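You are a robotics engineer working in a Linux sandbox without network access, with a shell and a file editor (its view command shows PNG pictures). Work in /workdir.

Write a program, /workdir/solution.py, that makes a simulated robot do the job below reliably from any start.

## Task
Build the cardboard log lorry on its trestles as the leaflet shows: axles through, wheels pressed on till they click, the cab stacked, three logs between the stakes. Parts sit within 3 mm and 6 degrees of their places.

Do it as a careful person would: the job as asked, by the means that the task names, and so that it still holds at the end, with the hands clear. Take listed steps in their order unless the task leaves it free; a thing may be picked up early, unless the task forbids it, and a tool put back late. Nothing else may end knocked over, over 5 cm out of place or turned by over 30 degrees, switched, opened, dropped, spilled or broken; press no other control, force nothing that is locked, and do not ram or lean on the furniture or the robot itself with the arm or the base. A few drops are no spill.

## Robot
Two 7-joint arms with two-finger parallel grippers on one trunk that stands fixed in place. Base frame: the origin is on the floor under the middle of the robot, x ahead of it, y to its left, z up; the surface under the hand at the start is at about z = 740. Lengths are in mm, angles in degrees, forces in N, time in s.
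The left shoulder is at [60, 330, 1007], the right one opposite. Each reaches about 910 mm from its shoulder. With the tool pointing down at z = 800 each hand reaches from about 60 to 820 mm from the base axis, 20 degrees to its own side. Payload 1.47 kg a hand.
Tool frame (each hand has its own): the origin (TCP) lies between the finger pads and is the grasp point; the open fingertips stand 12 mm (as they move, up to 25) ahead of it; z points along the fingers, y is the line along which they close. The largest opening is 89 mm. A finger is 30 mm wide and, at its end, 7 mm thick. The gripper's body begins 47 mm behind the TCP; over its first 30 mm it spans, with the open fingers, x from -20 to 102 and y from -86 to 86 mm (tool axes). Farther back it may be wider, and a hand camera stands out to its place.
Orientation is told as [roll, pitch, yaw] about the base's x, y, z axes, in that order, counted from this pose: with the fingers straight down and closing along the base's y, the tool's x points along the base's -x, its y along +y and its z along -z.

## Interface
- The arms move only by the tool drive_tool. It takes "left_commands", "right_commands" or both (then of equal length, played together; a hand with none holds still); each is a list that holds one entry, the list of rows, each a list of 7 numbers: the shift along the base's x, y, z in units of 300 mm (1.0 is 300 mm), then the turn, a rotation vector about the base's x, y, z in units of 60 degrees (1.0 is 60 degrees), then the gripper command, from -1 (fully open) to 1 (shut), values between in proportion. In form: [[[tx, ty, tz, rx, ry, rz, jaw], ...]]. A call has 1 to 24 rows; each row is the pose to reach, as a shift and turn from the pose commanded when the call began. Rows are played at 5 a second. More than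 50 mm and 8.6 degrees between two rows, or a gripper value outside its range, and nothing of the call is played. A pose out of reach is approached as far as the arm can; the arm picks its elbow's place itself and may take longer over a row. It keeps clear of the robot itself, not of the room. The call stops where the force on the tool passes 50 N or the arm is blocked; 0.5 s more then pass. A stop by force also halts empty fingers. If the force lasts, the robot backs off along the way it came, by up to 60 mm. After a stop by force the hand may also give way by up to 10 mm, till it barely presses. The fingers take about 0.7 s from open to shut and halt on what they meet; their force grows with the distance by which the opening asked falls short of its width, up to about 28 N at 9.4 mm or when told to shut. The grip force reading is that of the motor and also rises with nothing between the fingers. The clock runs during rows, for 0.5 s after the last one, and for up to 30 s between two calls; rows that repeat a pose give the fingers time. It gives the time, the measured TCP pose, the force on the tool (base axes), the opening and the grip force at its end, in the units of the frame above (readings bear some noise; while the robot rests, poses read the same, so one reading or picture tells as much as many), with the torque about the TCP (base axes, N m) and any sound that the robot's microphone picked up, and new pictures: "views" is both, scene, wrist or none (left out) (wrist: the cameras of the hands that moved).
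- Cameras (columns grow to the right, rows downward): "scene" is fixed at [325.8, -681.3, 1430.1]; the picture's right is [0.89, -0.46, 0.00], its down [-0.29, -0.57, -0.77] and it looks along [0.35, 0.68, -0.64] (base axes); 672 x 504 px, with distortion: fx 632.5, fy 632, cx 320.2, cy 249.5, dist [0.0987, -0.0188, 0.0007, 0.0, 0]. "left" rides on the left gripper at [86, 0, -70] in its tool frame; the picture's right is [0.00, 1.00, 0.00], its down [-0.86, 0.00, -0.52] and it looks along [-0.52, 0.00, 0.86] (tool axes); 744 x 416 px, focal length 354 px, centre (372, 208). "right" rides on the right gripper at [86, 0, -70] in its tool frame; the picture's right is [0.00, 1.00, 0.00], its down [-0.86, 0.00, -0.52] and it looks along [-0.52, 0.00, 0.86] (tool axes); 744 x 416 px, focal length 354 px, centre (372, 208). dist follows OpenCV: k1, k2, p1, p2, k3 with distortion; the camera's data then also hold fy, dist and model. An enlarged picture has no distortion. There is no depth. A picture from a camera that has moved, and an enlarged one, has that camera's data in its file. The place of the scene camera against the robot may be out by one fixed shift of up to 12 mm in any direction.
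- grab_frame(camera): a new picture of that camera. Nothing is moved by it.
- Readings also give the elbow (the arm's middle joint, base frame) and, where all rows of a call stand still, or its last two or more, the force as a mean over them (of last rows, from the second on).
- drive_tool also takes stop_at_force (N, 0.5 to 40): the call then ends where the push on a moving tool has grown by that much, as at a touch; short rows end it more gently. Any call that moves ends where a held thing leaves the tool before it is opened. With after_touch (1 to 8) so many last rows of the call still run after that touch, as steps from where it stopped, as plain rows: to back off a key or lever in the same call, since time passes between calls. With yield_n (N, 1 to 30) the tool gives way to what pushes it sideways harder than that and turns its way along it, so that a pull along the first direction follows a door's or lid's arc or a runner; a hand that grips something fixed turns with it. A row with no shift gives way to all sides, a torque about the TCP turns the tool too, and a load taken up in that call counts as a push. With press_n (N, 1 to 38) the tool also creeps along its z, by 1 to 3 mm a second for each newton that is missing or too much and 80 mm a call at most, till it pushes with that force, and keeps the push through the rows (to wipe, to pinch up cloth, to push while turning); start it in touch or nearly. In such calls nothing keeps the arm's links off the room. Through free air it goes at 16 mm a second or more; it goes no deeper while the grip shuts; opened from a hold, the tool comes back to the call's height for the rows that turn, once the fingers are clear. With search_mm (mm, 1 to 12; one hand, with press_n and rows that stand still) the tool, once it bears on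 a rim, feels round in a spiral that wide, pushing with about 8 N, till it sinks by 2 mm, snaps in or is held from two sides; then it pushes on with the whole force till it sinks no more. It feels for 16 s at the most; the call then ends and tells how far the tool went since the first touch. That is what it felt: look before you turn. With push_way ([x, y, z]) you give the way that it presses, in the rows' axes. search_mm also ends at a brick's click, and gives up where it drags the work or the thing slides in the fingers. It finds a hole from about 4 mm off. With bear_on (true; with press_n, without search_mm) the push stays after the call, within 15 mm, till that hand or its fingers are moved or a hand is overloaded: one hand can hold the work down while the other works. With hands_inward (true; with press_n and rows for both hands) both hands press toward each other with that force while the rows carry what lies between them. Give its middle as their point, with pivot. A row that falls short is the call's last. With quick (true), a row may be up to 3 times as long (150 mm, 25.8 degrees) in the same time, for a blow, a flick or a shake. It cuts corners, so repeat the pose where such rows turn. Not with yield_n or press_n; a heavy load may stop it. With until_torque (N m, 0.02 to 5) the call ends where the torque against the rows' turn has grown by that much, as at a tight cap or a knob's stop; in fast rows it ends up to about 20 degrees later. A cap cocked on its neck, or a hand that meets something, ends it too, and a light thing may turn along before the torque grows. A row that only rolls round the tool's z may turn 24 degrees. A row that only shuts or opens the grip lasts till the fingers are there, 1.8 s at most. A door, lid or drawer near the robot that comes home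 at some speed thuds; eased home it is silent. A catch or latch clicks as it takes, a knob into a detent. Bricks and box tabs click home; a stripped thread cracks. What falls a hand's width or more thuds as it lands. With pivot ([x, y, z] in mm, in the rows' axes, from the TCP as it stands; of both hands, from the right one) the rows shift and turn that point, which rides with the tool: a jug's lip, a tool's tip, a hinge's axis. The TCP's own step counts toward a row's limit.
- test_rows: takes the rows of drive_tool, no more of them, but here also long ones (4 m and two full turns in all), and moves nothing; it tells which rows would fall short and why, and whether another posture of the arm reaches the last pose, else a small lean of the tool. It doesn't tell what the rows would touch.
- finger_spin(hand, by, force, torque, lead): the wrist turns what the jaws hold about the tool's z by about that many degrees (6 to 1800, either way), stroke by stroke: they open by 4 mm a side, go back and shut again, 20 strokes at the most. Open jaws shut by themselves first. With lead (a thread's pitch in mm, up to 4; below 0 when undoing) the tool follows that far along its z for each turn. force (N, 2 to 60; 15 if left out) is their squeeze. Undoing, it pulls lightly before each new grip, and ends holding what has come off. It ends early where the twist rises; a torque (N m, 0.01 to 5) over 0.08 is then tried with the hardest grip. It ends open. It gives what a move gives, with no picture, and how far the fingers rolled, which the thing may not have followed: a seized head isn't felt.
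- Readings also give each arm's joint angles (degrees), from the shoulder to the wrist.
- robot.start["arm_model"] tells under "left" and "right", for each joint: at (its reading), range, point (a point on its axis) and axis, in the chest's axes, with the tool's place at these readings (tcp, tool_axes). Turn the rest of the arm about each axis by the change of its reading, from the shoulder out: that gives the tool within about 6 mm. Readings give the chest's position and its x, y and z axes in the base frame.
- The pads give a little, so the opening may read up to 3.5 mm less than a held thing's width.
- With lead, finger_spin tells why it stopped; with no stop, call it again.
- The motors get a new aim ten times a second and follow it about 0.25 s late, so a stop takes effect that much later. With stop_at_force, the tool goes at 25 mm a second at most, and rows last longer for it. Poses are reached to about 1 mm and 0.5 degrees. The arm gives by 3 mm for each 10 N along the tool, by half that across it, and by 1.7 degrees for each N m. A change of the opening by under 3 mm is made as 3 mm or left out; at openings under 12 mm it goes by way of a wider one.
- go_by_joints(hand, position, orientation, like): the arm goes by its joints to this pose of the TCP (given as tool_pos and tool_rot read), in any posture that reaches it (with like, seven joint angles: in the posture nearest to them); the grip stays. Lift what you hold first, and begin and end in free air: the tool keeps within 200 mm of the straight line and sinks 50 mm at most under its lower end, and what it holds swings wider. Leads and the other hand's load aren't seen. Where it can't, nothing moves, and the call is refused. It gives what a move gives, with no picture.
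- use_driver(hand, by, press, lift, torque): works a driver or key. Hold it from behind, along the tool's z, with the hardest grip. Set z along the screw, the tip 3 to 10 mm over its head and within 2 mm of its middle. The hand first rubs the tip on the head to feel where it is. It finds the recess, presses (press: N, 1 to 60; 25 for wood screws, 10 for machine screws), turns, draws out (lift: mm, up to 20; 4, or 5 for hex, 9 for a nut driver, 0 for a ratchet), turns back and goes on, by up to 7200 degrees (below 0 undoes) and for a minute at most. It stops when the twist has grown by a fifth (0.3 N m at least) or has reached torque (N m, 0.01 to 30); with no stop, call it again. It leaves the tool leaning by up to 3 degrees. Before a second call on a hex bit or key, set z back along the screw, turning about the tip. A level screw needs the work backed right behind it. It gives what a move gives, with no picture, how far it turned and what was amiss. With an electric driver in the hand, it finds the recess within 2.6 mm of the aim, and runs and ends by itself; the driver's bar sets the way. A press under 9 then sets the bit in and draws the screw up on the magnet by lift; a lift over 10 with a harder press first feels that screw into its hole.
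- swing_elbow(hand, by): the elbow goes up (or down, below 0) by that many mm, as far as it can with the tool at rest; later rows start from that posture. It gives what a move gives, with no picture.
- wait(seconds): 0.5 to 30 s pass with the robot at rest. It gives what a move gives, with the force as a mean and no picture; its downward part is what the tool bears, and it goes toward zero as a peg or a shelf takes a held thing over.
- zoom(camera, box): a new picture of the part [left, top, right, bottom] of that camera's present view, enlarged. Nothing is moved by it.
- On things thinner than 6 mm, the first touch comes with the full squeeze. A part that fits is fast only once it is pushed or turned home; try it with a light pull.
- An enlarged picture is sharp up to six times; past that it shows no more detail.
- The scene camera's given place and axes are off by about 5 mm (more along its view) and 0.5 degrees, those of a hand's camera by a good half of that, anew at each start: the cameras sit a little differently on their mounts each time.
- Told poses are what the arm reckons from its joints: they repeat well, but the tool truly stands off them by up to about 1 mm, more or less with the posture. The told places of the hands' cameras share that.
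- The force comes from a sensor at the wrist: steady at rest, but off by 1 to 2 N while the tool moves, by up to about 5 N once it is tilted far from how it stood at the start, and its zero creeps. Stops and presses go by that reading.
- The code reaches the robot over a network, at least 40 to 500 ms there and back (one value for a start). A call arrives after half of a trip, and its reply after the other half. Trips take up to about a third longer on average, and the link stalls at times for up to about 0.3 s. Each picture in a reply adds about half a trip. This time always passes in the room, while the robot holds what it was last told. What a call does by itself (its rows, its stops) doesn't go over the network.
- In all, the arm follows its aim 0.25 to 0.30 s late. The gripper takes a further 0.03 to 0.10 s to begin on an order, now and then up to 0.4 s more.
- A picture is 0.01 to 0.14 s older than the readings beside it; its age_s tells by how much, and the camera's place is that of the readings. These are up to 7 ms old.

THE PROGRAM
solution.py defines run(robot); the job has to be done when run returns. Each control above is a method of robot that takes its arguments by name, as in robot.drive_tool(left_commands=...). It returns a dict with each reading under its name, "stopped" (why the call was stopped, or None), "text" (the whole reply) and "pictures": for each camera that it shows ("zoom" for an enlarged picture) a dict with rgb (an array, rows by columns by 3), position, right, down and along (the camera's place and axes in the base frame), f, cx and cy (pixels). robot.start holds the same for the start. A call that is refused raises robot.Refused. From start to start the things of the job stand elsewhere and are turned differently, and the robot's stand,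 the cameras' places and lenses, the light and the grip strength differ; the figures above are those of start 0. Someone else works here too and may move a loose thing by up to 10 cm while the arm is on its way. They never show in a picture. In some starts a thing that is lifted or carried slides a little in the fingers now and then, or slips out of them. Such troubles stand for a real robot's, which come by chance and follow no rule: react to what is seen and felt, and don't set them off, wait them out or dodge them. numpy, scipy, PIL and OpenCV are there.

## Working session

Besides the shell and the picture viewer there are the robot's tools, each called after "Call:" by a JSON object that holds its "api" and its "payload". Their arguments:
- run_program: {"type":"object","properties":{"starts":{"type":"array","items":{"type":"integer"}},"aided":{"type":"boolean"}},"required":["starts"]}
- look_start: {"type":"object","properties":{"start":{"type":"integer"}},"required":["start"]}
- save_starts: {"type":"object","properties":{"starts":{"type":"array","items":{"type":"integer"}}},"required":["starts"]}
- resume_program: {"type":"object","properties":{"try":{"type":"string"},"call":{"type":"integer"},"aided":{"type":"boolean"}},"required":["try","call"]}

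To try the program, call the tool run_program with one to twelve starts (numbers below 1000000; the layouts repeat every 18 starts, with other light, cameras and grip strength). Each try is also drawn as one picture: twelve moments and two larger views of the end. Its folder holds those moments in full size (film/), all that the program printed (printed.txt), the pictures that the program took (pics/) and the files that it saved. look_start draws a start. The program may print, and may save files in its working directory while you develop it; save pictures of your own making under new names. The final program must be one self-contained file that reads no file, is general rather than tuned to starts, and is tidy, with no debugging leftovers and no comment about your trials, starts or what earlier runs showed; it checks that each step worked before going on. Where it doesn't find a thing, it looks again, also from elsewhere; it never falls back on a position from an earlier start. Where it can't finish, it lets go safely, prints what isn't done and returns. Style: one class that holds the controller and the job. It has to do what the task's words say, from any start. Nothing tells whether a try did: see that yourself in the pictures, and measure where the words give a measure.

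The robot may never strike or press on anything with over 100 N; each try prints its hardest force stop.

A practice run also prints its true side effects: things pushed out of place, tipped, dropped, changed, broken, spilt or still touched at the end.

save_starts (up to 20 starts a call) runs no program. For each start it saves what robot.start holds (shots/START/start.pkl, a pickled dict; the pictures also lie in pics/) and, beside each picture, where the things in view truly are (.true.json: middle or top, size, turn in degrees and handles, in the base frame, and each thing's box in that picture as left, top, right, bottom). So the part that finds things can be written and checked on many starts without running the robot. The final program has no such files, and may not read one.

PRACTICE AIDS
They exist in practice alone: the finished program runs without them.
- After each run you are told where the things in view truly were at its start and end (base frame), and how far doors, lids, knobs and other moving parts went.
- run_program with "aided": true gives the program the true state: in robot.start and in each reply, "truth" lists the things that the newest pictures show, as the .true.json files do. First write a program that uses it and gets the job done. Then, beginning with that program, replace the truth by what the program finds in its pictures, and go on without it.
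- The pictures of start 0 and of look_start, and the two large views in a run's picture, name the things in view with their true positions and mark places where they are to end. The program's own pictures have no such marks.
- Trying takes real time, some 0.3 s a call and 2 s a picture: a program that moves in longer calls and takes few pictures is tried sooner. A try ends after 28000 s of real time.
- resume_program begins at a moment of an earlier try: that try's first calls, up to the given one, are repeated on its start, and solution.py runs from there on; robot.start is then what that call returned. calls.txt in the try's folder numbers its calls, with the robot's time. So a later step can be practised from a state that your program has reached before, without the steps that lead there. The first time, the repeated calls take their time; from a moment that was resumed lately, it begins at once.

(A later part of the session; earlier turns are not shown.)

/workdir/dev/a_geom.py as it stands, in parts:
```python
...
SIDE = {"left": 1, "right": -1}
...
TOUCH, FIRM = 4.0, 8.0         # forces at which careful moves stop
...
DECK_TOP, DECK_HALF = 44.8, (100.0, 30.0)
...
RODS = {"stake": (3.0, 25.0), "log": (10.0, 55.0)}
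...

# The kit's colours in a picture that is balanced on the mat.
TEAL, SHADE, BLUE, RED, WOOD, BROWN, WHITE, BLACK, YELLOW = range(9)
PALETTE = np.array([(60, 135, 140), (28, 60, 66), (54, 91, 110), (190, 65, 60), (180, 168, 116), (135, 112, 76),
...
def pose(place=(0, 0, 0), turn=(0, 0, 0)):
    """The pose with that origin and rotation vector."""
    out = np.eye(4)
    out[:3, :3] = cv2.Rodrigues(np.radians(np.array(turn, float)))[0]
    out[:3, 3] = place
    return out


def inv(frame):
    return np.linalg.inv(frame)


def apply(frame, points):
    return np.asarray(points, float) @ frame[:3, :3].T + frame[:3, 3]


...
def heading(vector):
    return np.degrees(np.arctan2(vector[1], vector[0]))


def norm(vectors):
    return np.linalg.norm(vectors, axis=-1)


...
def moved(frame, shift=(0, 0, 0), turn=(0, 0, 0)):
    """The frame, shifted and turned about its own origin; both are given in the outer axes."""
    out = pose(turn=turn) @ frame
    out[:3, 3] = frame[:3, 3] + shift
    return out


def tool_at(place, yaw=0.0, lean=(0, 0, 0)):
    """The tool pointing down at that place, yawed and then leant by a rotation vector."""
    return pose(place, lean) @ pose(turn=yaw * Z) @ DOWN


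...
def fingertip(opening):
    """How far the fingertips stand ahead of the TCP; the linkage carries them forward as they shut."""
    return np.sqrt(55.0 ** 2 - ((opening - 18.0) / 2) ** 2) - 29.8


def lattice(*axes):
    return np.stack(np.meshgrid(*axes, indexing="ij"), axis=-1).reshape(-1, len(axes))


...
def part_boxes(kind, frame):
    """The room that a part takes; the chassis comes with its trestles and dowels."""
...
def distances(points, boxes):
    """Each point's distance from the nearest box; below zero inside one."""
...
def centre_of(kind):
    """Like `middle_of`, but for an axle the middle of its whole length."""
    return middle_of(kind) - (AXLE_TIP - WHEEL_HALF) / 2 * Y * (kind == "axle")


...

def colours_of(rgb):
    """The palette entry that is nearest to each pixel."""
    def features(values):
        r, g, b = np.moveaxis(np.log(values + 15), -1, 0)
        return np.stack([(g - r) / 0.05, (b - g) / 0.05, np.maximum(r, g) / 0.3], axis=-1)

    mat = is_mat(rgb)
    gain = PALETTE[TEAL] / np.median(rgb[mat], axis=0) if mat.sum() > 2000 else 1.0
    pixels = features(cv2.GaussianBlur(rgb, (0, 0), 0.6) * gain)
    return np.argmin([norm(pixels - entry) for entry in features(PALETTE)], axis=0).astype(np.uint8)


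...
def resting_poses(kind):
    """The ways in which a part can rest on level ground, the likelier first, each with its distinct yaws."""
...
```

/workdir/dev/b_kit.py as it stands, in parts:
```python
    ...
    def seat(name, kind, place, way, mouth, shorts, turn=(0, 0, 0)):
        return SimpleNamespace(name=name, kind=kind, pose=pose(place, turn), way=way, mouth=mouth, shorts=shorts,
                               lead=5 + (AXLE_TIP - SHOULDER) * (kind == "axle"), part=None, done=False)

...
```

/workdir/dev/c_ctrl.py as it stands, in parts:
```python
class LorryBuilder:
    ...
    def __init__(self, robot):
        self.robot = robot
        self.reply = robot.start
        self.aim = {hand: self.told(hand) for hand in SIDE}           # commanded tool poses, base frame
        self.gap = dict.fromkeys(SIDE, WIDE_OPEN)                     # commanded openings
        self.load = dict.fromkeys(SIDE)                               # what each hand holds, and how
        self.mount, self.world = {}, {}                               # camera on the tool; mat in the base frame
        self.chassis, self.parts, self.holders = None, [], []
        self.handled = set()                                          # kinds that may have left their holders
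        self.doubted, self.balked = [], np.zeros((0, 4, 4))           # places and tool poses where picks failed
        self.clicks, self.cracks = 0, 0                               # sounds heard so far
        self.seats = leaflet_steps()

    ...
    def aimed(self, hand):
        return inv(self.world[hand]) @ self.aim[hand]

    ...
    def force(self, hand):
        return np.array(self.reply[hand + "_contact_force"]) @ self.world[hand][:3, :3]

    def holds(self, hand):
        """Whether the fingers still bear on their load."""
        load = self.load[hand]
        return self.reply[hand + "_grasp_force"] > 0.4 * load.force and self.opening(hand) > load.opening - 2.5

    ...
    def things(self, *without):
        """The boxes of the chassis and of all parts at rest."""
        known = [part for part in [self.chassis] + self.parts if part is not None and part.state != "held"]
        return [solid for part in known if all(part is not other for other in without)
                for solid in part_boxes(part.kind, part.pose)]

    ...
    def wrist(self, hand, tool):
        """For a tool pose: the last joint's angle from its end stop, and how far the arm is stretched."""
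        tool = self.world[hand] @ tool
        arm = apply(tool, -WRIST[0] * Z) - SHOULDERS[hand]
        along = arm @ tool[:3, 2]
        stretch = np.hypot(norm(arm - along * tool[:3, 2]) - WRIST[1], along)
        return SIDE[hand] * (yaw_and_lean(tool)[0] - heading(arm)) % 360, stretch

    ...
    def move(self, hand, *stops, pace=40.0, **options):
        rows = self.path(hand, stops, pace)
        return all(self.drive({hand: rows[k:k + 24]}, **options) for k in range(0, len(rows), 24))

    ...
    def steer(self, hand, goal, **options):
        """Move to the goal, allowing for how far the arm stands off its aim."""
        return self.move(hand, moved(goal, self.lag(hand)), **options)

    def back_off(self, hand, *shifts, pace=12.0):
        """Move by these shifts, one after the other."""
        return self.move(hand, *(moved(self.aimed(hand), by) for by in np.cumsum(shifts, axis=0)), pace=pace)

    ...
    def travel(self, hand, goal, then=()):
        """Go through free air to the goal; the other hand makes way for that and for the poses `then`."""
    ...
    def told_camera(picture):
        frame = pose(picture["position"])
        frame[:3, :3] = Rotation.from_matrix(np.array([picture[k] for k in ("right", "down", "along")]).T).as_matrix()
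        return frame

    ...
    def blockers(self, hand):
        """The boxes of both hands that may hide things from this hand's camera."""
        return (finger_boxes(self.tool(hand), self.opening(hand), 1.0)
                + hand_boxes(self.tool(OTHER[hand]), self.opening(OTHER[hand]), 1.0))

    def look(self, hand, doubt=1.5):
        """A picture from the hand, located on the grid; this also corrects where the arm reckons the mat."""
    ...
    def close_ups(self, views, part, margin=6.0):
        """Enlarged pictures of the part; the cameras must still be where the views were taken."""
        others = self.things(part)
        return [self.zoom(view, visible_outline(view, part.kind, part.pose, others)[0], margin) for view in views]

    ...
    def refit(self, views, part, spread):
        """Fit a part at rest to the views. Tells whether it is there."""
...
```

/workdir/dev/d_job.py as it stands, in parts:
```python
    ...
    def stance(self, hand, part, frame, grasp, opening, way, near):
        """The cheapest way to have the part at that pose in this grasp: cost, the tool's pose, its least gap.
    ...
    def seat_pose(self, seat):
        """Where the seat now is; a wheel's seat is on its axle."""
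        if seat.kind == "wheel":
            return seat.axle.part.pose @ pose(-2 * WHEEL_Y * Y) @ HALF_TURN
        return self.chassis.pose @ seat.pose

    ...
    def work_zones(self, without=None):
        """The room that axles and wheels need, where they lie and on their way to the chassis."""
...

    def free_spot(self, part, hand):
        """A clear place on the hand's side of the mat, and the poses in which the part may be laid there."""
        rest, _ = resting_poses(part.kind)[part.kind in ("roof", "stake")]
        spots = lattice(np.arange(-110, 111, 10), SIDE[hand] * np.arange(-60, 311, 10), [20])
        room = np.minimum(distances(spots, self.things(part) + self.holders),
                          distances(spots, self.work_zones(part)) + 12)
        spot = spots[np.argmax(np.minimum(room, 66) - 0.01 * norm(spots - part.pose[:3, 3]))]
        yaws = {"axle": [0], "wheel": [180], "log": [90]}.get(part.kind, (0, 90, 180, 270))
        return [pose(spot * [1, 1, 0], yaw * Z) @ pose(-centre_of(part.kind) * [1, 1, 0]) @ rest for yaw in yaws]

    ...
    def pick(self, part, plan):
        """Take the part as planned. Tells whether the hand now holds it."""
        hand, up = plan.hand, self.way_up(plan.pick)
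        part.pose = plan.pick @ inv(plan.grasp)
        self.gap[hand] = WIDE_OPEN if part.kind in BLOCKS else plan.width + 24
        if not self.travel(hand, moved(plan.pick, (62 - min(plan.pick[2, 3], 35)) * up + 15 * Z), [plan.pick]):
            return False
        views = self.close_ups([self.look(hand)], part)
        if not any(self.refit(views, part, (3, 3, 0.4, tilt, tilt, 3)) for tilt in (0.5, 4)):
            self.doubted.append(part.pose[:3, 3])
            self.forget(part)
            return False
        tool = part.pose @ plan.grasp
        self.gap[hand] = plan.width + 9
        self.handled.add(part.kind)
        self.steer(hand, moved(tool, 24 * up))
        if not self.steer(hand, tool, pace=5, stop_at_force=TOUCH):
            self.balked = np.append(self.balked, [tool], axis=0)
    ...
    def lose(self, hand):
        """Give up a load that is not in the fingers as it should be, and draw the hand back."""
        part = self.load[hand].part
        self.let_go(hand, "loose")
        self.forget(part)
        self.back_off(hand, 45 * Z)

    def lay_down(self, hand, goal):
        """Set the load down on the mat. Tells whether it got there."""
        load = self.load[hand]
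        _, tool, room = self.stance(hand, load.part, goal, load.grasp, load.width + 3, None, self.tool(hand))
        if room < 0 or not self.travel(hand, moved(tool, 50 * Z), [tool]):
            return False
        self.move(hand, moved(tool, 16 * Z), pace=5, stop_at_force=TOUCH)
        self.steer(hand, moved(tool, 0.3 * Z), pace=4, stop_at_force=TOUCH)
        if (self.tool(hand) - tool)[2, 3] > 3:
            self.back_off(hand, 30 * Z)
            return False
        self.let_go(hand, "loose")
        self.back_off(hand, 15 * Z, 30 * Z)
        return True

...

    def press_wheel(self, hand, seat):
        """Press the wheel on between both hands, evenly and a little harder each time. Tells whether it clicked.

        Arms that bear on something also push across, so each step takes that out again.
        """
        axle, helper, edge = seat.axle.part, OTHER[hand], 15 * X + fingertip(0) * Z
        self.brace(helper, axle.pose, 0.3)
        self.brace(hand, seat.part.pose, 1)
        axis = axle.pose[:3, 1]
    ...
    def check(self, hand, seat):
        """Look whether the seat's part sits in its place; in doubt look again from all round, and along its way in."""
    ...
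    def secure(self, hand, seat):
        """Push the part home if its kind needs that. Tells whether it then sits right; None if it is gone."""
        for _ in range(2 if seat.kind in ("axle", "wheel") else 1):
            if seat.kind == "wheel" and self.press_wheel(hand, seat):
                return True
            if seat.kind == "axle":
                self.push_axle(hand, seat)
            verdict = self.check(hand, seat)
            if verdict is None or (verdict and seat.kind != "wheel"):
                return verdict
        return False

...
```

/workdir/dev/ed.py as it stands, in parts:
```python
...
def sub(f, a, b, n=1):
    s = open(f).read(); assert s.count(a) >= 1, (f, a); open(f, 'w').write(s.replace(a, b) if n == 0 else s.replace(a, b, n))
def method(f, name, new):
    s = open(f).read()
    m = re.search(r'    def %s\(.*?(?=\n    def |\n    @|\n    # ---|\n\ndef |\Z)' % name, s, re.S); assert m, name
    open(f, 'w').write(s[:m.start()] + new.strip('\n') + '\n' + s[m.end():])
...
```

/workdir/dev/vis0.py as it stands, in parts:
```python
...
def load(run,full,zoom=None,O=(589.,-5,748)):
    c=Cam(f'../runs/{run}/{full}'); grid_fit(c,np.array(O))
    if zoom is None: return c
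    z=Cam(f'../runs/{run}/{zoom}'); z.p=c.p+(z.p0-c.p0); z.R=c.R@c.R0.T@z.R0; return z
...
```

```bash
cd /workdir/dev && cat dbg.py mk.py ed.py lo.py t_cast.py; python lo.py 029
```

```text
# ---- development hooks
import time as _time, pickle as _pickle, base64 as _b64, traceback as _tb, functools as _ft
np.set_printoptions(precision=2, suppress=True, linewidth=250)
_S = SimpleNamespace(n=0, quiet=0, calls=0, t=0, depth=0, b=None, cpu=_time.process_time(), draw=True)
_LOG = open('log.txt', 'w', buffering=1)
def log(*a):
    print(f'[{_S.calls:4d} {_S.t:6.1f}]' + '  ' * _S.depth, *a, file=_LOG)
def _draw(views, kind, part, guess, name):
    ims = []
    for v in views:
        im = v.rgb.astype(np.uint8).copy()
        for T, col in ((guess, (255, 0, 255)), (part, (0, 255, 0))):
            for u in visible_outline(v, kind, T)[1]:
                cv2.circle(im, (int(round(u[0])), int(round(u[1]))), 1 if col[0] == 0 and kind != 'mat' else 0, col, -1)
        ims.append(cv2.resize(im, (744, 416)))
    if ims: cv2.imwrite(name, np.hstack(ims)[..., ::-1], [cv2.IMWRITE_JPEG_QUALITY, 80])
_fit = fit
def fit(views, kind, guess, spread, axes=None, *a, **k):
    out = _fit(views, kind, guess, spread, axes, *a, **k)
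    if _S.quiet: return out
    if kind == 'mat':
        return out
    _S.n += 1
    d = np.eye(3) if axes is None else axes[:3, :3].T
    log(f'fit#{_S.n} {kind} at', out[0][:3, 3], 'd', d @ (out[0] - guess)[:3, 3], 'r', d @ turn_of(out[0] @ inv(guess)), 'q %.2f n %d' % out[1:])
    if _S.draw: _draw(views, kind, out[0], guess, f'f{_S.n:03d}_{kind}.jpg')
    return out
_fit_held = fit_held
def fit_held(views, kind, expected, tool, others, squash):
    _S.quiet += 1
    t = _time.process_time()
    out = _fit_held(views, kind, expected, tool, others, squash)
    _S.quiet -= 1
    _S.n += 1
    d = tool[:3, :3].T
    log(f'fit#{_S.n} held {kind} at', out[0][:3, 3], 'd', d @ (out[0] - expected)[:3, 3], 'r', d @ turn_of(out[0] @ inv(expected)), 'q %.2f n %d' % out[1:], '%.1fs' % (_time.process_time() - t))
    _draw(views, kind, out[0], expected, f'f{_S.n:03d}_{kind}.jpg')
    vs = [SimpleNamespace(rgb=v.rgb.astype(np.uint8), pose=v.pose, f=v.f, range=v.range, centre=v.centre, blockers=v.blockers) for v in views]
    _pickle.dump((vs, kind, expected, tool, others, squash, out), open(f'held{_S.n:03d}.pkl', 'wb'))
    return out
_find = find
def find(views, kind, *a, **k):
    _S.quiet += 1
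    t = _time.process_time()
    out = _find(views, kind, *a, **k)
    _S.quiet -= 1
    log('find', kind, '%.1fs' % (_time.process_time() - t), [(f[:3, 3].round(1).tolist(), round(float(heading(f[:3, 0])), 1), round(float(angle(f[:3, 2], Z)), 1)) for f in out])
    return out
_locate = locate
def locate(view, doubt):
    before = view.pose
    ok = _locate(view, doubt)
    d = view.pose @ inv(before)
    if not ok or norm((view.pose - before)[:3, 3]) > 1.5: log('locate', view.hand, ok, (view.pose - before)[:3, 3], turn_of(d))
    return ok
class _Proxy:
    def __init__(self, robot):
        self._r = robot
    def __getattr__(self, name):
        f = getattr(self._r, name)
        if name in ('start', 'Refused'): return f
        def call(*a, **k):
            _S.calls += 1
            try:
                r = f(*a, **k)
            except self._r.Refused as e:
                log('REFUSED', name, str(e)[:200]); raise
            if name == 'go_by_joints': log('gbj', r['stopped'], r[k['hand'] + '_joint angles'], r[k['hand'] + '_tool_pos'])
            _S.t = r.get('t', _S.t)
            return r
        return call
_drive = LorryBuilder.drive
def _dr(self, paths, **o):
    ok = _drive(self, paths, **o)
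    r = self.reply
    extra = [l for l in r['text'].split('\n') if not l.startswith(('t:', 'left', 'right', 'chest', 'truth'))]
    for h, p in paths.items():
        T = self.tool(h); y, l = yaw_and_lean(T)
        log(f'>{h[0].upper()}{len(p)}', T[:3, 3], 'y%.0f l%.0f' % (y, norm(l)), 'err', (T - p[-1])[:3, 3], 'F', self.force(h), 'w %.1f g %.1f' % (self.opening(h), r[h + '_grasp_force']),
            'j %.0f %.0f %.0f %.0f' % tuple(r[h + '_joint angles'][k] for k in (0, 1, 2, 6)), o.get('stop_at_force', ''), r['stopped'] or '', ' '.join(extra)[:200])
    return ok
LorryBuilder.drive = _dr
def _short(a):
    if isinstance(a, np.ndarray): return str(a[:3, 3].round(1) if a.shape == (4, 4) else a.round(2))
    if isinstance(a, SimpleNamespace):
        if hasattr(a, 'name'): return a.name
        if hasattr(a, 'kind'): return a.kind + _short(a.pose)
        if hasattr(a, 'cost'): return 'plan(%.1f)' % a.cost if not np.isfinite(a.cost) else 'plan(%s %.1f w%.0f room %.1f pick y%.0f l%.0f put y%.0f l%.0f)' % (a.hand, a.cost, a.width, a.room, yaw_and_lean(a.pick)[0], norm(yaw_and_lean(a.pick)[1]), yaw_and_lean(a.put)[0], norm(yaw_and_lean(a.put)[1]))
        return 'ns'
    if isinstance(a, tuple): return '(' + ', '.join(map(_short, a)) + ')'
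    if isinstance(a, list): return 'list%d' % len(a)
    if isinstance(a, float): return '%.2f' % a
    return str(a)
def _trace(name):
    f = getattr(LorryBuilder, name, None)
    if f is None: return
    @_ft.wraps(f)
    def g(self, *a, **k):
        log(name, *map(_short, a))
        _S.depth += 1
        t = _time.process_time()
        try:
            out = f(self, *a, **k)
        finally:
            _S.depth -= 1
        if out is not None or _time.process_time() - t > 3: log('=', name, _short(out), 'cpu %.1f' % (_time.process_time() - t))
        return out
    setattr(LorryBuilder, name, g)
for _n in ('survey search park pick let_go lose lay_down set_aside insert slide_in brace push_axle press_wheel check '
           'plan_aside give_up vantage measure forget inspect put_back sits_firm look_round take_off').split():
    _trace(_n)
_offset = offset
def offset(kind, part, goal):
    out = _offset(kind, part, goal)
    log('offset', kind, goal[:3, :3].T @ (part - goal)[:3, 3], '%.2f mm %.1f deg' % out)
    return out
_install = LorryBuilder.install
_survey = LorryBuilder.survey
LorryBuilder.survey = lambda self: _survey(self) if self.chassis is None else None
def _inst(self, seat):
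    if seat.part is not None: return
    state = {k: v for k, v in self.__dict__.items() if k not in ('robot', 'reply')}
    _pickle.dump((_S.calls, state), open('state_%s.pkl' % seat.name.replace(' ', '_'), 'wb'))
    log('==== INSTALL', seat.name)
    if seat.name == _STOP: raise RuntimeError('stop')
    return _install(self, seat)
LorryBuilder.install = _inst
def snap(b, name, pt=None, mm=300):
    p = b.robot.grab_frame(camera='scene')['pictures']['scene']
    v = b.view_of(p, inv(b.world['left']) @ b.told_camera(p))
    u, z = project(v, np.array([25, 0, 50.]) if pt is None else np.array(pt, float)); h = np.array([1, .75]) * max(56, mm / 2 * v.f / z)
    u = np.clip(u, h, [672, 504] - h)
    r = b.robot.zoom(camera='scene', box=[float(a) for a in (*(u - h), *(u + h))])
    cv2.imwrite(name + '.jpg', r['pictures']['zoom']['rgb'][..., ::-1])
def run(robot):
    b = _S.b = LorryBuilder(_Proxy(robot))
    if _STATE:
        _S.calls, state = _pickle.loads(_b64.b64decode(_STATE))
        b.__dict__.update(state)
        b.reply = b.robot.wait(seconds=0.5)
    try:
        b.build()
    except Exception:
        log(_tb.format_exc())
        print(_tb.format_exc()[-600:])
    log('END cpu %.0f' % (_time.process_time() - _S.cpu))
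    for s in b.seats:
        if s.part: log(s.name, s.part.pose[:3, 3])
    if b.chassis: log('chassis', b.chassis.pose[:3, 3], turn_of(b.chassis.pose), 'world', b.world['left'][:3, 3], b.world['right'][:3, 3])
import sys, base64, pickle, glob
# usage: mk.py [final] [stop=name] [state=path] [extra=file]
o = dict(a.split('=', 1) if '=' in a else (a, 1) for a in sys.argv[1:])
src = ''.join(open('/workdir/dev/' + f).read() for f in ('a_geom.py', 'b_kit.py', 'c_ctrl.py', 'd_job.py'))
if 'final' not in o:
    state = b''
    if 'state' in o:
        state = open(o['state'], 'rb').read()
        print('resume at call', pickle.loads(state)[0])
    src += '\n_STOP = %r\n_STATE = %r\n' % (o.get('stop', '').replace('_', ' '), base64.b64encode(state)) + open('/workdir/dev/dbg.py').read()
    if 'drop' in o: src += '\n_DROP = %r\n_RANGE = %s\n' % (o['drop'].split(','), o.get('range', '0.05, 0.6')) + open('/workdir/dev/x_drop.py').read()
    if 'extra' in o: src += open(o['extra']).read()
open('/workdir/solution.py', 'w').write(src)
compile(src, 'solution.py', 'exec')
print(len(src.split('\n')), 'lines')
import re
def sub(f, a, b, n=1):
    s = open(f).read(); assert s.count(a) >= 1, (f, a); open(f, 'w').write(s.replace(a, b) if n == 0 else s.replace(a, b, n))
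def method(f, name, new):
    s = open(f).read()
    m = re.search(r'    def %s\(.*?(?=\n    def |\n    @|\n    # ---|\n\ndef |\Z)' % name, s, re.S); assert m, name
    open(f, 'w').write(s[:m.start()] + new.strip('\n') + '\n' + s[m.end():])
def function(f, name, new):
    s = open(f).read()
    m = re.search(r'(?m)^def %s\(.*?(?=\n\n\n|\Z)' % name, s, re.S); assert m, name
    open(f, 'w').write(s[:m.start()] + new.strip('\n') + ('\n' if m.end() == len(s) else '') + s[m.end():])
import re, glob, sys
for d in sorted(sum((glob.glob('/workdir/runs/%s*' % a) for a in sys.argv[1:]), [])):
    s = open(d + '/log.txt', errors='ignore').read(); out = []
    for k in (1, 2, 3):
        b = [x for x in s.split('==== INSTALL ') if x.startswith('log %d' % k)]
        if not b: continue
        b = b[0].split('END cpu')[0]
        held = re.findall(r'held log at \[ *([-\d.]+) +([-\d.]+) +([-\d.]+) *\]', b); lean = re.findall(r'let_go (\w)\w+ fitted\n.*? y(-?\d+) l(\d+)', b)
        off = re.findall(r'offset log \[ *([-\d.]+) +([-\d.]+) +([-\d.]+) *\]', b)
        if held and lean and off: out.append('%s y%s l%s rel(%.1f %.1f) -> dy %s dz %s' % (*lean[-1], float(held[-1][1]), float(held[-1][2]) - 44.8, off[-1][0], off[-1][2]))
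    if out: print(d[-2:], ' | '.join(out))
import glob, cv2, numpy as np, re
exec(open('a_geom.py').read())
for d in sorted(glob.glob('../runs/02[79]_*')) + sorted(glob.glob('../runs/025_*')):
    out = []
    for hand in ('left', 'right'):
        ms = []
        for f in sorted(glob.glob(d + f'/pics/*_{hand}.png'))[1:12]:
            rgb = cv2.imread(f)[..., ::-1].astype(np.float32); r, g, b = np.moveaxis(rgb, -1, 0)
            m = is_mat(rgb) & (g > 1.5 * r); ms.append(np.median(rgb[m], axis=0))
        ms = np.array(ms); gr, bg = ms[:, 1] / ms[:, 0], ms[:, 2] / ms[:, 1]
        out.append('%s g/r %.2f±%.2f b/g %.2f±%.2f g %.0f' % (hand[0], gr.mean(), gr.std(), bg.mean(), bg.std(), ms[:, 1].mean()))
    f = sorted(glob.glob(d + '/f*_wheel.jpg'))[0]
    t = cv2.GaussianBlur(cv2.imread(f), (0, 0), 1)[150:300, 200:550, ::-1].astype(np.float32); m = np.median(t.reshape(-1, 3), axis=0)
    print(d[-2:], *out, '| tyre', m, 'g/r %.2f b/g %.2f is_mat %.2f' % (m[1] / m[0], m[2] / m[1], is_mat(t).mean()))
49 l y-180 l0 rel(-10.8 10.3) -> dy -0.24 dz 0.21 | l y-180 l30 rel(9.9 19.1) -> dy -2.37 dz 0.35 | l y-180 l0 rel(-0.5 27.7) -> dy -1.63 dz 0.27
50 l y180 l10 rel(-10.4 10.8) -> dy -1.33 dz 0.32 | l y-180 l40 rel(10.0 16.0) -> dy -0.13 dz 0.28 | l y180 l1 rel(-0.5 27.3) -> dy -0.94 dz -0.16
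51 l y-180 l10 rel(-10.7 10.4) -> dy -1.35 dz 0.39 | l y-180 l40 rel(9.9 16.3) -> dy -0.01 dz 0.5 | l y-180 l10 rel(-0.2 29.3) -> dy -0.54 dz -0.52
53 l y180 l10 rel(-10.9 11.2) -> dy -1.22 dz 0.33 | l y-180 l40 rel(10.6 15.9) -> dy -2.4 dz 0.25 | l y-180 l10 rel(-0.3 28.1) -> dy -0.41 dz -0.69
54 l y179 l0 rel(-11.0 10.1) -> dy -0.39 dz 0.33 | l y180 l40 rel(9.9 16.2) -> dy -0.97 dz -0.97 | l y180 l0 rel(-0.8 27.8) -> dy -2.29 dz 0.42
55 l y180 l1 rel(-10.1 10.3) -> dy -0. dz 0.2 | l y-180 l30 rel(10.5 18.9) -> dy -2.25 dz 0.25 | l y-180 l0 rel(-0.5 28.0) -> dy -1.84 dz 0.44
56 l y180 l0 rel(-9.9 10.9) -> dy -0.23 dz 0.18 | l y-180 l40 rel(11.8 15.9) -> dy -1.54 dz 0.51 | l y-180 l0 rel(0.2 27.8) -> dy -1.1 dz 0.66
57 l y-180 l0 rel(-10.7 10.8) -> dy -1.11 dz 1.1 | l y180 l40 rel(10.5 16.0) -> dy -1.05 dz 0.48 | l y-180 l0 rel(-0.7 27.6) -> dy -1.62 dz 0.2
58 l y179 l0 rel(-10.8 10.2) -> dy -0.69 dz 0.3 | l y179 l30 rel(10.4 19.3) -> dy -1.72 dz 0.29 | l y179 l0 rel(-0.1 27.6) -> dy -1.3 dz 0.32
59 l y180 l20 rel(-10.7 12.0) -> dy -1.39 dz 0.18 | l y-180 l40 rel(10.1 15.9) -> dy -2.42 dz 0.23 | l y-180 l20 rel(-0.4 31.2) -> dy -1.89 dz 0.34
60 l y180 l1 rel(-10.7 10.7) -> dy -0.4 dz 0.29 | l y180 l30 rel(9.7 18.5) -> dy 0.04 dz 0.22 | l y179 l0 rel(-0.9 27.5) -> dy -0.44 dz -0.01
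```

```bash
cd /workdir && ls; ls start0 start0/pics shots | head -50; python -c "
import json,glob
f=sorted(glob.glob('shots/*/pics/*scene*.true.json'))[0]
d=json.load(open(f)); print(f); print(json.dumps(d)[:3500])"; ls runs/029_*49* | head -40
```

```text
dev
dump.py
pics
runs
shots
solution.py
start0
shots:
0
1
10
11
12
13
14
15
16
17
2
3
4
5
6
7
8
9

start0:
pics

start0/pics:
000_left.json
000_left.png
000_right.json
000_right.png
000_scene.json
000_scene.png
shots/0/pics/000_scene.true.json
{"time_s": 0.0, "things": [{"name": "wheel axle", "centre": [609.0, 197.0, 770.0], "size": [43.0, 43.0, 96.0], "yaw": -94.0, "tilt": 90, "foot_top_z": [748.0, 791.0], "box": [237, 187, 253, 225]}, {"name": "wheel axle", "centre": [684.0, 197.0, 770.0], "size": [43.0, 43.0, 96.0], "yaw": -94.0, "tilt": 90, "foot_top_z": [748.0, 791.0], "box": [259, 175, 292, 214]}, {"name": "bonnet", "centre": [706.0, -105.0, 759.0], "size": [56.0, 68.0, 22.0], "yaw": 8.0, "tilt": 0, "foot_top_z": [748.0, 770.0], "box": [348, 279, 405, 325]}, {"name": "window block", "centre": [656.0, -265.0, 758.0], "size": [52.0, 40.0, 20.0], "yaw": 147.0, "tilt": 0, "foot_top_z": [748.0, 768.0], "box": [385, 375, 428, 413]}, {"name": "cab roof", "centre": [519.0, -275.0, 760.0], "size": [56.0, 44.0, 9.0], "yaw": -90.0, "tilt": 0, "foot_top_z": [756.0, 765.0], "box": [290, 414, 342, 468]}, {"name": "stake", "centre": [537.0, -130.0, 773.0], "size": [6.0, 6.0, 50.0], "yaw": -90.0, "tilt": 0, "foot_top_z": [748.0, 798.0], "box": [277, 333, 283, 355]}, {"name": "stake", "centre": [537.0, -174.0, 773.0], "size": [6.0, 6.0, 50.0], "yaw": -90.0, "tilt": 0, "foot_top_z": [748.0, 798.0], "box": [291, 355, 296, 378]}, {"name": "stake", "centre": [493.0, -130.0, 773.0], "size": [6.0, 6.0, 50.0], "yaw": -90.0, "tilt":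 0, "foot_top_z": [748.0, 798.0], "box": [246, 345, 253, 366]}, {"name": "stake", "centre": [493.0, -174.0, 773.0], "size": [6.0, 6.0, 50.0], "yaw": -90.0, "tilt": 0, "foot_top_z": [748.0, 798.0], "box": [259, 368, 266, 390]}, {"name": "log", "centre": [517.0, 295.0, 761.0], "size": [20.0, 20.0, 110.0], "yaw": -90.0, "tilt": 90, "foot_top_z": [751.0, 771.0], "box": [143, 194, 173, 213]}, {"name": "log", "centre": [517.0, 230.0, 761.0], "size": [20.0, 20.0, 110.0], "yaw": -90.0, "tilt": 90, "foot_top_z": [751.0, 771.0], "box": [153, 204, 218, 232]}, {"name": "log", "centre": [517.0, 165.0, 761.0], "size": [20.0, 20.0, 110.0], "yaw": -90.0, "tilt": 90, "foot_top_z": [751.0, 771.0], "box": [164, 231, 204, 254]}, {"name": "wheel", "centre": [609.0, -164.0, 770.0], "size": [43.0, 43.0, 18.0], "yaw": 160.0, "tilt": 90, "foot_top_z": [748.0, 791.0], "box": [321, 331, 355, 363]}, {"name": "wheel", "centre": [684.0, -164.0, 770.0], "size": [43.0, 43.0, 18.0], "yaw": 160.0, "tilt": 90, "foot_top_z": [748.0, 791.0], "box": [368, 313, 401, 345]}, {"name": "lorry chassis", "centre": [614.0, -5.0, 803.0], "size": [60.0, 200.0, 81.0], "yaw": -90.0, "tilt": 0, "foot_top_z": [762.0, 844.0], "box": [224, 237, 358, 307]}]}
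calls.txt
f001_window.jpg
f002_axle.jpg
f003_axle.jpg
f004_chassis.jpg
f005_chassis.jpg
f006_axle.jpg
f007_axle.jpg
f008_axle.jpg
f009_chassis.jpg
f010_chassis.jpg
f011_axle.jpg
f012_wheel.jpg
f013_wheel.jpg
f014_chassis.jpg
f015_axle.jpg
f016_wheel.jpg
f017_wheel.jpg
f018_chassis.jpg
f019_axle.jpg
f020_bonnet.jpg
f021_bonnet.jpg
f022_chassis.jpg
f023_chassis.jpg
f024_bonnet.jpg
f025_window.jpg
f026_window.jpg
f027_chassis.jpg
f028_chassis.jpg
f029_window.jpg
f030_roof.jpg
f031_roof.jpg
f032_chassis.jpg
f033_chassis.jpg
f034_roof.jpg
f035_stake.jpg
f036_stake.jpg
f037_chassis.jpg
f038_chassis.jpg
f039_stake.jpg
```

View /workdir/start0/pics/000_scene.png

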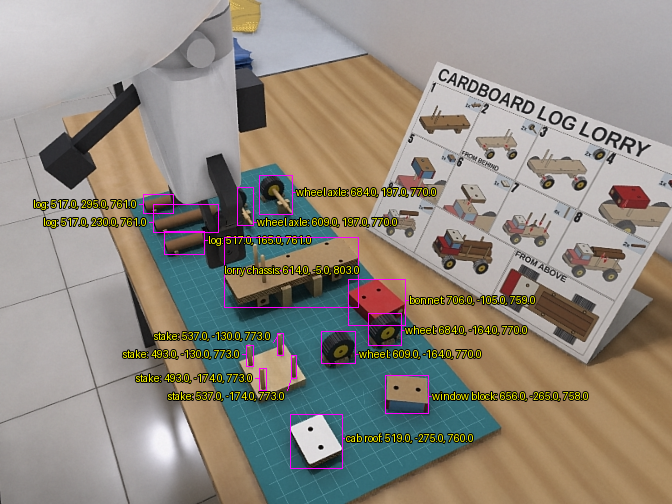

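```bash
cd /workdir && ls runs/029_*49* | grep -v '^f0\|^held\|^state'; ls runs/029_*49*/film; ls pics; cat dev/pl.sh dev/ev.sh
```

```text
calls.txt
film
film.png
log.txt
pics
printed.txt
solution.py
00_0s.png
01_27s.png
02_90s.png
03_115s.png
04_145s.png
05_204s.png
06_253s.png
07_350s.png
08_433s.png
09_534s.png
10_733s.png
11_796s.png
#!/bin/bash
# compact two-hand press log
f=/workdir/runs/$(ls /workdir/runs | grep "^$1" | tail -1)/log.txt
grep -a ">[LR]2 .* w 0.0\|stopped" $f | sed 's/^\[ *\([0-9]*\) *[0-9.]*\]/\1/; s/\[ */[/g; s/  */ /g; s/ \]/]/g; s/ y-*[0-9]* l[0-9]* err \[[^]]*\]//; s/ w 0.0 g [0-9.]* j7 [-0-9]* el [0-9]*//; s/(the read.*measured one//' | cut -c1-150 | paste - - | awk -v n=${2:-1} 'NR%n==0 || /heard|stopped/'
#!/bin/bash
# ev.sh RUN: the unusual events of a run
for d in /workdir/runs/$1*; do echo "== $(basename $d)"; grep -a "INSTALL\|= press_wheel False\|= check False\|look_round [lr]\|= insert False\|= slide_in False\|= sits_firm False\|take_off\|give_up [lr]\|REFUSED\|= pick False\|search [a-z]* \[\|thud\|put_back\|set_aside [bw]\|Traceback\|blocked\|passed\|= lay_down False" $d/log.txt | sed 's/^\[ *\([0-9]*\) *[0-9.]*\]/\1/; s/ cpu [0-9.]*//; s/  */ /g; s/>.*\(heard: [a-z]*\).*/\1/; s/>.*\(stopped.*\)/\1/; s/==== INSTALL/#/' | cut -c1-60 | awk '/#/{h=$0; next} {if(h!="") {printf "\n%s: ", h; h=""}; printf "%s | ", $0}' | cut -c1-${W:-700}; echo; done
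```

```bash
cd /workdir/dev && sed -n 405,440p a_geom.py; grep -n "view_of\|is_mat" *.py | grep -v "^old\|^e[0-9]\|^b_ctrl\|^x\|^t_\|^vis0\|^lib0"; python t_cast.py 2>&1 | tail -40
```

```text
def edge_offsets(view, pixels, normals, reach, looks):
    """For each outline pixel, how far along its normal the matching edge lies (NaN without one)."""
    span = np.ceil(reach.max()) + 5
    steps = np.arange(-span, span + 0.1, 0.5)
    across = pixels[:, None] + normals[:, None] * steps[:, None]
    along = normals[:, None, ::-1] * [1, -1]
    profile = sum(sample(view.rgb, across + k * along) for k in (-1.5, 0, 1.5)) / 3
    mat = is_mat(profile)
    if looks[0] == LINE:
        light = np.log(profile.sum(axis=2) + 10)
        strength = -gaussian_filter1d(light, 2.6, axis=1, order=2, mode="nearest", truncate=6) * 2500
        fitting = np.roll(mat, 8, axis=1) & np.roll(mat, -8, axis=1)
    else:
        slope = -2 * gaussian_filter1d(profile, 2, axis=1, order=1, mode="nearest")
        strength = norm(slope)
        fitting = (looks[:, None] == EDGE) | (slope.sum(axis=2) > 0.3 * strength)
        fitting &= ~(np.roll(mat, 4, axis=1) & np.roll(mat, -4, axis=1)
                     & (np.roll(profile[..., 2] / (profile[..., 1] + 1), 4, axis=1) < 1.2))
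    peak = (strength >= np.roll(strength, 1, axis=1)) & (strength > np.roll(strength, -1, axis=1))
    peak &= fitting & (strength > 3) & (abs(steps) <= reach[:, None])
    nearness = np.exp(-(steps / reach[:, None]) ** 2)
    best = (peak * np.sqrt(abs(strength)) * nearness).argmax(axis=1).clip(1, len(steps) - 2)
    index = np.arange(len(best))
    a, b, c = (strength[index, best + k] for k in (-1, 0, 1))
    return np.where(peak[index, best], steps[best] + 0.25 * (a - c) / np.minimum(a - 2 * b + c, -1e-6), np.nan)


def fit(views, kind, guess, spread, axes=None, others=(), squash=None, reaches=(2.5, 1.5, 0.8, 0.5, 0.5)):
    """Fit a part's outline to the views; `others` are boxes that may hide it.

    The pose may leave the guess by about `spread`: three shifts along `axes` and three turns about them.
    A gripped part may be narrower along the y of those axes, by about the share `squash`, and the cameras
    of the two arms may disagree a little on its place.
    Returns the pose, the share of the outline in sight that lies on edges, and the number of such points.
    """
a_geom.py:374:def is_mat(rgb):
a_geom.py:385:    mat = is_mat(rgb)
a_geom.py:413:    mat = is_mat(profile)
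a_geom.py:656:    mat = cv2.erode(is_mat(view.rgb).astype(np.uint8), np.ones((7, 7), np.uint8))
a_geom.py:671:        mat, seen = plan_view(view, is_mat(view.rgb).astype(np.float32), MAT_HALF + reach + 30, cell)
c_ctrl.py:195:    def view_of(picture, camera, blockers=()):
c_ctrl.py:207:        view = self.view_of(picture, self.tool(hand) @ self.mount[hand], self.blockers(hand) + self.things())
c_ctrl.py:228:        return self.view_of(reply["pictures"]["zoom"], view.pose, view.blockers)
c_ctrl.py:243:            views = [self.view_of(picture, inv(guess) @ self.told_camera(picture)) for picture in pictures]
dbg.py:132:    v = b.view_of(p, inv(b.world['left']) @ b.told_camera(p))
43 l g/r 2.01±0.03 b/g 1.09±0.00 g 142 r g/r 2.07±0.03 b/g 1.15±0.01 g 135 | tyre [74. 78. 89.] g/r 1.05 b/g 1.14 is_mat 0.00
44 l g/r 2.05±0.04 b/g 1.11±0.00 g 125 r g/r 2.00±0.04 b/g 1.10±0.00 g 127 | tyre [62. 61. 67.] g/r 0.98 b/g 1.10 is_mat 0.00
45 l g/r 2.18±0.05 b/g 1.15±0.00 g 121 r g/r 2.04±0.01 b/g 1.11±0.00 g 116 | tyre [66. 67. 72.] g/r 1.02 b/g 1.07 is_mat 0.00
46 l g/r 1.99±0.04 b/g 1.09±0.00 g 128 r g/r 2.03±0.01 b/g 1.08±0.00 g 125 | tyre [66. 66. 71.] g/r 1.00 b/g 1.08 is_mat 0.00
47 l g/r 2.03±0.04 b/g 1.08±0.00 g 128 r g/r 2.14±0.02 b/g 1.12±0.00 g 114 | tyre [52. 54. 61.] g/r 1.04 b/g 1.13 is_mat 0.00
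48 l g/r 2.10±0.05 b/g 1.12±0.00 g 114 r g/r 2.02±0.03 b/g 1.10±0.00 g 128 | tyre [63. 64. 69.] g/r 1.02 b/g 1.08 is_mat 0.00
49 l g/r 2.13±0.03 b/g 1.13±0.00 g 104 r g/r 2.16±0.03 b/g 1.16±0.01 g 125 | tyre [57. 61. 70.] g/r 1.07 b/g 1.15 is_mat 0.00
50 l g/r 2.06±0.04 b/g 1.11±0.00 g 133 r g/r 2.03±0.02 b/g 1.10±0.00 g 146 | tyre [60. 61. 66.] g/r 1.02 b/g 1.08 is_mat 0.00
51 l g/r 1.99±0.03 b/g 1.08±0.00 g 136 r g/r 2.12±0.03 b/g 1.12±0.00 g 114 | tyre [50. 52. 58.] g/r 1.04 b/g 1.12 is_mat 0.00
52 l g/r 2.04±0.03 b/g 1.10±0.00 g 127 r g/r 2.51±0.02 b/g 1.19±0.00 g 135 | tyre [50. 61. 73.] g/r 1.22 b/g 1.20 is_mat 0.88
53 l g/r 2.03±0.04 b/g 1.11±0.00 g 129 r g/r 2.05±0.02 b/g 1.10±0.00 g 133 | tyre [64. 65. 71.] g/r 1.02 b/g 1.09 is_mat 0.00
54 l g/r 1.99±0.03 b/g 1.08±0.00 g 119 r g/r 1.98±0.03 b/g 1.03±0.00 g 132 | tyre [62. 62. 62.] g/r 1.00 b/g 1.00 is_mat 0.00
55 l g/r 1.96±0.03 b/g 1.06±0.00 g 134 r g/r 2.01±0.03 b/g 1.08±0.00 g 133 | tyre [62. 62. 67.] g/r 1.00 b/g 1.08 is_mat 0.00
56 l g/r 1.98±0.04 b/g 1.09±0.00 g 129 r g/r 1.98±0.03 b/g 1.09±0.01 g 145 | tyre [66. 65. 70.] g/r 0.98 b/g 1.08 is_mat 0.00
57 l g/r 2.05±0.03 b/g 1.09±0.00 g 126 r g/r 2.04±0.03 b/g 1.08±0.00 g 125 | tyre [66. 66. 71.] g/r 1.00 b/g 1.08 is_mat 0.00
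58 l g/r 2.06±0.03 b/g 1.10±0.00 g 119 r g/r 2.03±0.02 b/g 1.09±0.00 g 130 | tyre [58. 59. 63.] g/r 1.02 b/g 1.07 is_mat 0.00
59 l g/r 2.04±0.03 b/g 1.08±0.00 g 122 r g/r 2.45±0.02 b/g 1.19±0.00 g 109 | tyre [48. 57. 67.] g/r 1.19 b/g 1.18 is_mat 0.19
60 l g/r 2.00±0.03 b/g 1.10±0.01 g 113 r g/r 1.98±0.02 b/g 1.07±0.00 g 136 | tyre [68. 67. 71.] g/r 0.99 b/g 1.06 is_mat 0.00
14 l g/r 2.05±0.04 b/g 1.10±0.00 g 131 r g/r 2.01±0.03 b/g 1.13±0.00 g 147 | tyre [67. 67. 75.] g/r 1.00 b/g 1.12 is_mat 0.00
40 l g/r 1.92±0.03 b/g 1.08±0.00 g 122 r g/r 2.10±0.02 b/g 1.13±0.00 g 130 | tyre [61. 64. 71.] g/r 1.05 b/g 1.11 is_mat 0.00
42 l g/r 2.02±0.02 b/g 1.09±0.00 g 120 r g/r 2.00±0.02 b/g 1.08±0.00 g 135 | tyre [63. 62. 67.] g/r 0.98 b/g 1.08 is_mat 0.00
```

```bash
cd /workdir/dev && mkdir -p bak28 && cp a_geom.py b_kit.py c_ctrl.py d_job.py dbg.py bak28/ && cat > e28.py <<'EOF'
from ed import *
sub('a_geom.py', '''# The kit's colours in a picture that is balanced on the mat.
''', '''# The mat's hue in white light, and the kit's colours in a picture that is balanced on the mat.
MAT_HUE = np.array([0.49, 1.0, 1.09], np.float32)
''')
sub('a_geom.py', '''def colours_of(rgb):''', '''def balance_of(picture):
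    """The gains that take a camera's colour cast out, judged by the mat in a picture."""
    rgb = picture["rgb"].astype(np.float32)
    r, g, b = np.moveaxis(rgb, -1, 0)
    mat = (np.minimum(g, b) > 1.45 * r) & (b < 1.45 * g) & (g > 35)
    gains = MAT_HUE / np.median(rgb[mat] + 1, axis=0) if mat.sum() > 2000 else np.ones(3, np.float32)
    return gains / gains[1]


def colours_of(rgb):''')
sub('c_ctrl.py', '''        self.mount, self.world = {}, {}                               # camera on the tool; mat in the base frame
''', '''        self.mount, self.world = {}, {}                               # camera on the tool; mat in the base frame
        self.balance = {}                                             # colour gains of the hands' cameras
''')
method('c_ctrl.py', 'view_of', '''
    def view_of(picture, balance, camera, blockers=()):
        return SimpleNamespace(rgb=picture["rgb"] * balance, pose=camera, f=picture["f"], range=np.inf, colours=None,
                               centre=np.array([picture["cx"], picture["cy"]]), blockers=list(blockers))
''')
sub('c_ctrl.py', '''        view = self.view_of(picture, self.tool(hand) @ self.mount[hand], self.blockers(hand) + self.things())
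''', '''        if hand not in self.balance:
            self.balance[hand] = balance_of(picture)
        view = self.view_of(picture, self.balance[hand], self.tool(hand) @ self.mount[hand],
                            self.blockers(hand) + self.things())
''')
sub('c_ctrl.py', '''self.view_of(reply["pictures"]["zoom"], view.pose, view.blockers)''', '''self.view_of(reply["pictures"]["zoom"], self.balance[view.hand], view.pose, view.blockers)''')
sub('c_ctrl.py', '''            views = [self.view_of(picture, inv(guess) @ self.told_camera(picture)) for picture in pictures]
''', '''            views = [self.view_of(each, balance_of(each), inv(guess) @ self.told_camera(each)) for each in pictures]
''')
sub('dbg.py', "b.view_of(p, inv(", "b.view_of(p, balance_of(p), inv(")
sub('dbg.py', "im = v.rgb.astype(np.uint8).copy()", "im = v.rgb.clip(0, 255).astype(np.uint8)")
sub('dbg.py', "rgb=v.rgb.astype(np.uint8), pose", "rgb=v.rgb.clip(0, 255).astype(np.uint8), pose")
sub('dbg.py', "sits_firm look_round take_off", "sits_firm look_round take_off roll_log")

sub('d_job.py', '''        views = self.close_ups([self.look(hand)], part)
        if not any(self.refit(views, part, (3, 3, 0.4, tilt, tilt, 3)) for tilt in (0.5, 4)):
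''', '''        views = [self.look(hand)]
        if not any(self.refit(each, part, (3, 3, 0.4, tilt, tilt, 3))
                   for each in (self.close_ups(views, part), views) for tilt in (0.5, 4)):
''')
method('d_job.py', 'free_spot', '''
    def free_spot(self, part, hand, shunned=()):
        """The poses in which the part may be laid on a clear place on the hand's side of the mat."""
        rest, _ = resting_poses(part.kind)[part.kind in ("roof", "stake")]
        spots = lattice(np.arange(-110, 111, 10), SIDE[hand] * np.arange(-60, 311, 10), [20])
        room = np.minimum(distances(spots, [*self.things(part), *self.holders, *shunned]),
                          distances(spots, self.work_zones(part)) + 12)
        spot = spots[np.argmax(np.minimum(room, 66) - 0.01 * norm(spots - part.pose[:3, 3]))]
        yaws = {"axle": [0], "wheel": [180], "log": [90]}.get(part.kind, (0, 90, 180, 270))
        return [pose(spot * [1, 1, 0], yaw * Z) @ pose(-centre_of(part.kind) * [1, 1, 0]) @ rest for yaw in yaws]
''')
sub('d_job.py', '''    def lay_down(self, hand, goal):
        """Set the load down on the mat. Tells whether it got there."""
        load = self.load[hand]
        _, tool, room = self.stance(hand, load.part, goal, load.grasp, load.width + 3, None, self.tool(hand))
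''', '''    def lay_down(self, hand, goals):
        """Set the load down on the mat, at the handiest of these poses. Tells whether it got there."""
        load = self.load[hand]
        _, tool, room = min((self.stance(hand, load.part, goal, load.grasp, load.width + 3, None, self.tool(hand))
                             for goal in goals), key=lambda stance: stance[0])
''')
sub('d_job.py', '''        part = self.load[hand].part
        for goal in [part.home] + self.free_spot(part, hand):
            if self.holds(hand) and self.lay_down(hand, goal):
                return
''', '''        part = self.load[hand].part
        goals, shunned = [part.home], []
        while self.holds(hand) and len(shunned) < 5:
            if self.lay_down(hand, goals):
                part.home = part.pose
                return
            shunned += part_boxes(part.kind, goals[0])[:1]
            goals = self.free_spot(part, hand, shunned)
''')
sub('d_job.py', '''    def press_wheel(self, hand, seat):''', '''    def roll_log(self, hand, seat):
        """Roll a log that lies on the deck beside its place there, under the shut fingers. Tells whether it had to."""
        goal, place, radius = self.seat_pose(seat), seat.part.pose[:3, 3], RODS["log"][0]
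        aside = apply(inv(goal), place)[0]
        if abs(aside) < 1 or place[2] > DECK_TOP + radius + 2:
            return False
        stroke = -2 * aside * goal[:3, 0]                              # the top of a log goes twice as far as its middle
        tool = min((tool_at(place - stroke / 4 + (radius + fingertip(0)) * Z, heading(goal[:3, 1]) + turn)
                    for turn in (0, 180)), key=lambda tool: abs(self.wrist(hand, tool)[0] - 180))
        self.gap[hand] = 0
        if not self.travel(hand, moved(tool, 35 * Z), [tool]):
            return False
        if self.steer(hand, moved(tool, 4 * Z), pace=5, stop_at_force=TOUCH):
            rest = self.force(hand)
            for height in np.arange(0.5, -2.1, -0.6):
                self.steer(hand, moved(tool, height * Z), pace=2, stop_at_force=TOUCH)
                if (self.force(hand) - rest)[2] > 0.8:
                    self.move(hand, moved(self.aimed(hand), stroke), pace=0.8)
                    break
        self.back_off(hand, 4 * Z, 35 * Z)
        return True

    def press_wheel(self, hand, seat):''')
sub('d_job.py', '''        """Push the part home if its kind needs that. Tells whether it then sits right; None if it is gone."""''',
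 '''        """Push or roll the part home if it needs that. Tells whether it then sits right; None if it is gone."""''')
sub('d_job.py', '''            verdict = self.check(hand, seat)
            if verdict is None or''', '''            verdict = self.check(hand, seat)
            if seat.kind == "log" and verdict is not None and self.roll_log(hand, seat):
                verdict = self.check(hand, seat)
            if verdict is None or''')
EOF
python e28.py && python mk.py state=../runs/$(ls ../runs | grep '^029.*59')/state_log_1.pkl; ls ../runs | grep '^029'
```

```text
resume at call 364
1916 lines
029_start49
029_start50
029_start51
029_start52
029_start53
029_start54
029_start55
029_start56
029_start57
029_start58
029_start59
029_start60
```

Call:
{"api": "resume_program", "payload": {"try": "029_start59", "call": 364}}

```text
start 59: the program ran to its end; ended at 755 s after 92 calls; force stops 0; side effects: none; picture: runs/030_start59/film.png
truly, at the start (base frame, mm): wheel axle middle [659.0, 197.0, 770.0], turned -92.0 degrees; wheel axle middle [734.0, 197.0, 770.0], turned -92.0 degrees; bonnet middle [757.0, -247.0, 759.0], turned -132.0 degrees; window block middle [500.0, -246.0, 758.0], turned 41.0 degrees; cab roof middle [569.0, -275.0, 760.0], turned -90.0 degrees; stake middle [587.0, -130.0, 773.0], turned -90.0 degrees; stake middle [587.0, -174.0, 773.0], turned -90.0 degrees; stake middle [543.0, -130.0, 773.0], turned -90.0 degrees; stake middle [543.0, -174.0, 773.0], turned -90.0 degrees; log middle [567.0, 295.0, 761.0], turned -90.0 degrees; log middle [567.0, 230.0, 761.0], turned -90.0 degrees; log middle [567.0, 165.0, 761.0], turned -90.0 degrees; wheel middle [659.0, -164.0, 770.0], turned 105.0 degrees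; wheel middle [734.0, -164.0, 770.0], turned 105.0 degrees; lorry chassis middle [664.0, -5.0, 803.0], turned -90.0 degrees; lorry board middle [639.0, -5.0, 763.0], turned -90.0 degrees
truly, at the end (base frame, mm): wheel axle middle [726.0, -7.0, 771.0], turned 180.0 degrees; wheel axle middle [602.0, -5.0, 771.0], turned 180.0 degrees; bonnet middle [600.0, -5.0, 804.0], turned -91.0 degrees; window block middle [613.0, -5.0, 825.0], turned 89.0 degrees; cab roof middle [612.0, -6.0, 839.0], turned -90.0 degrees; stake middle [668.0, 18.0, 807.0], turned -58.0 degrees; stake middle [668.0, -31.0, 807.0], turned -83.0 degrees; stake middle [736.0, 17.0, 807.0], turned -110.0 degrees; stake middle [736.0, -31.0, 807.0], turned -83.0 degrees; log middle [702.0, -7.0, 819.0], turned -90.0 degrees; log middle [703.0, 4.0, 803.0], turned -90.0 degrees; log middle [703.0, -18.0, 802.0], turned -90.0 degrees; wheel middle [602.0, -44.0, 771.0], turned 180.0 degrees; wheel middle [726.0, -46.0, 771.0], turned 180.0 degrees; lorry chassis middle [664.0, -6.0, 803.0], turned -90.0 degrees; lorry board middle [639.0, -5.0, 763.0], turned -90.0 degrees
The lorry is built.
```

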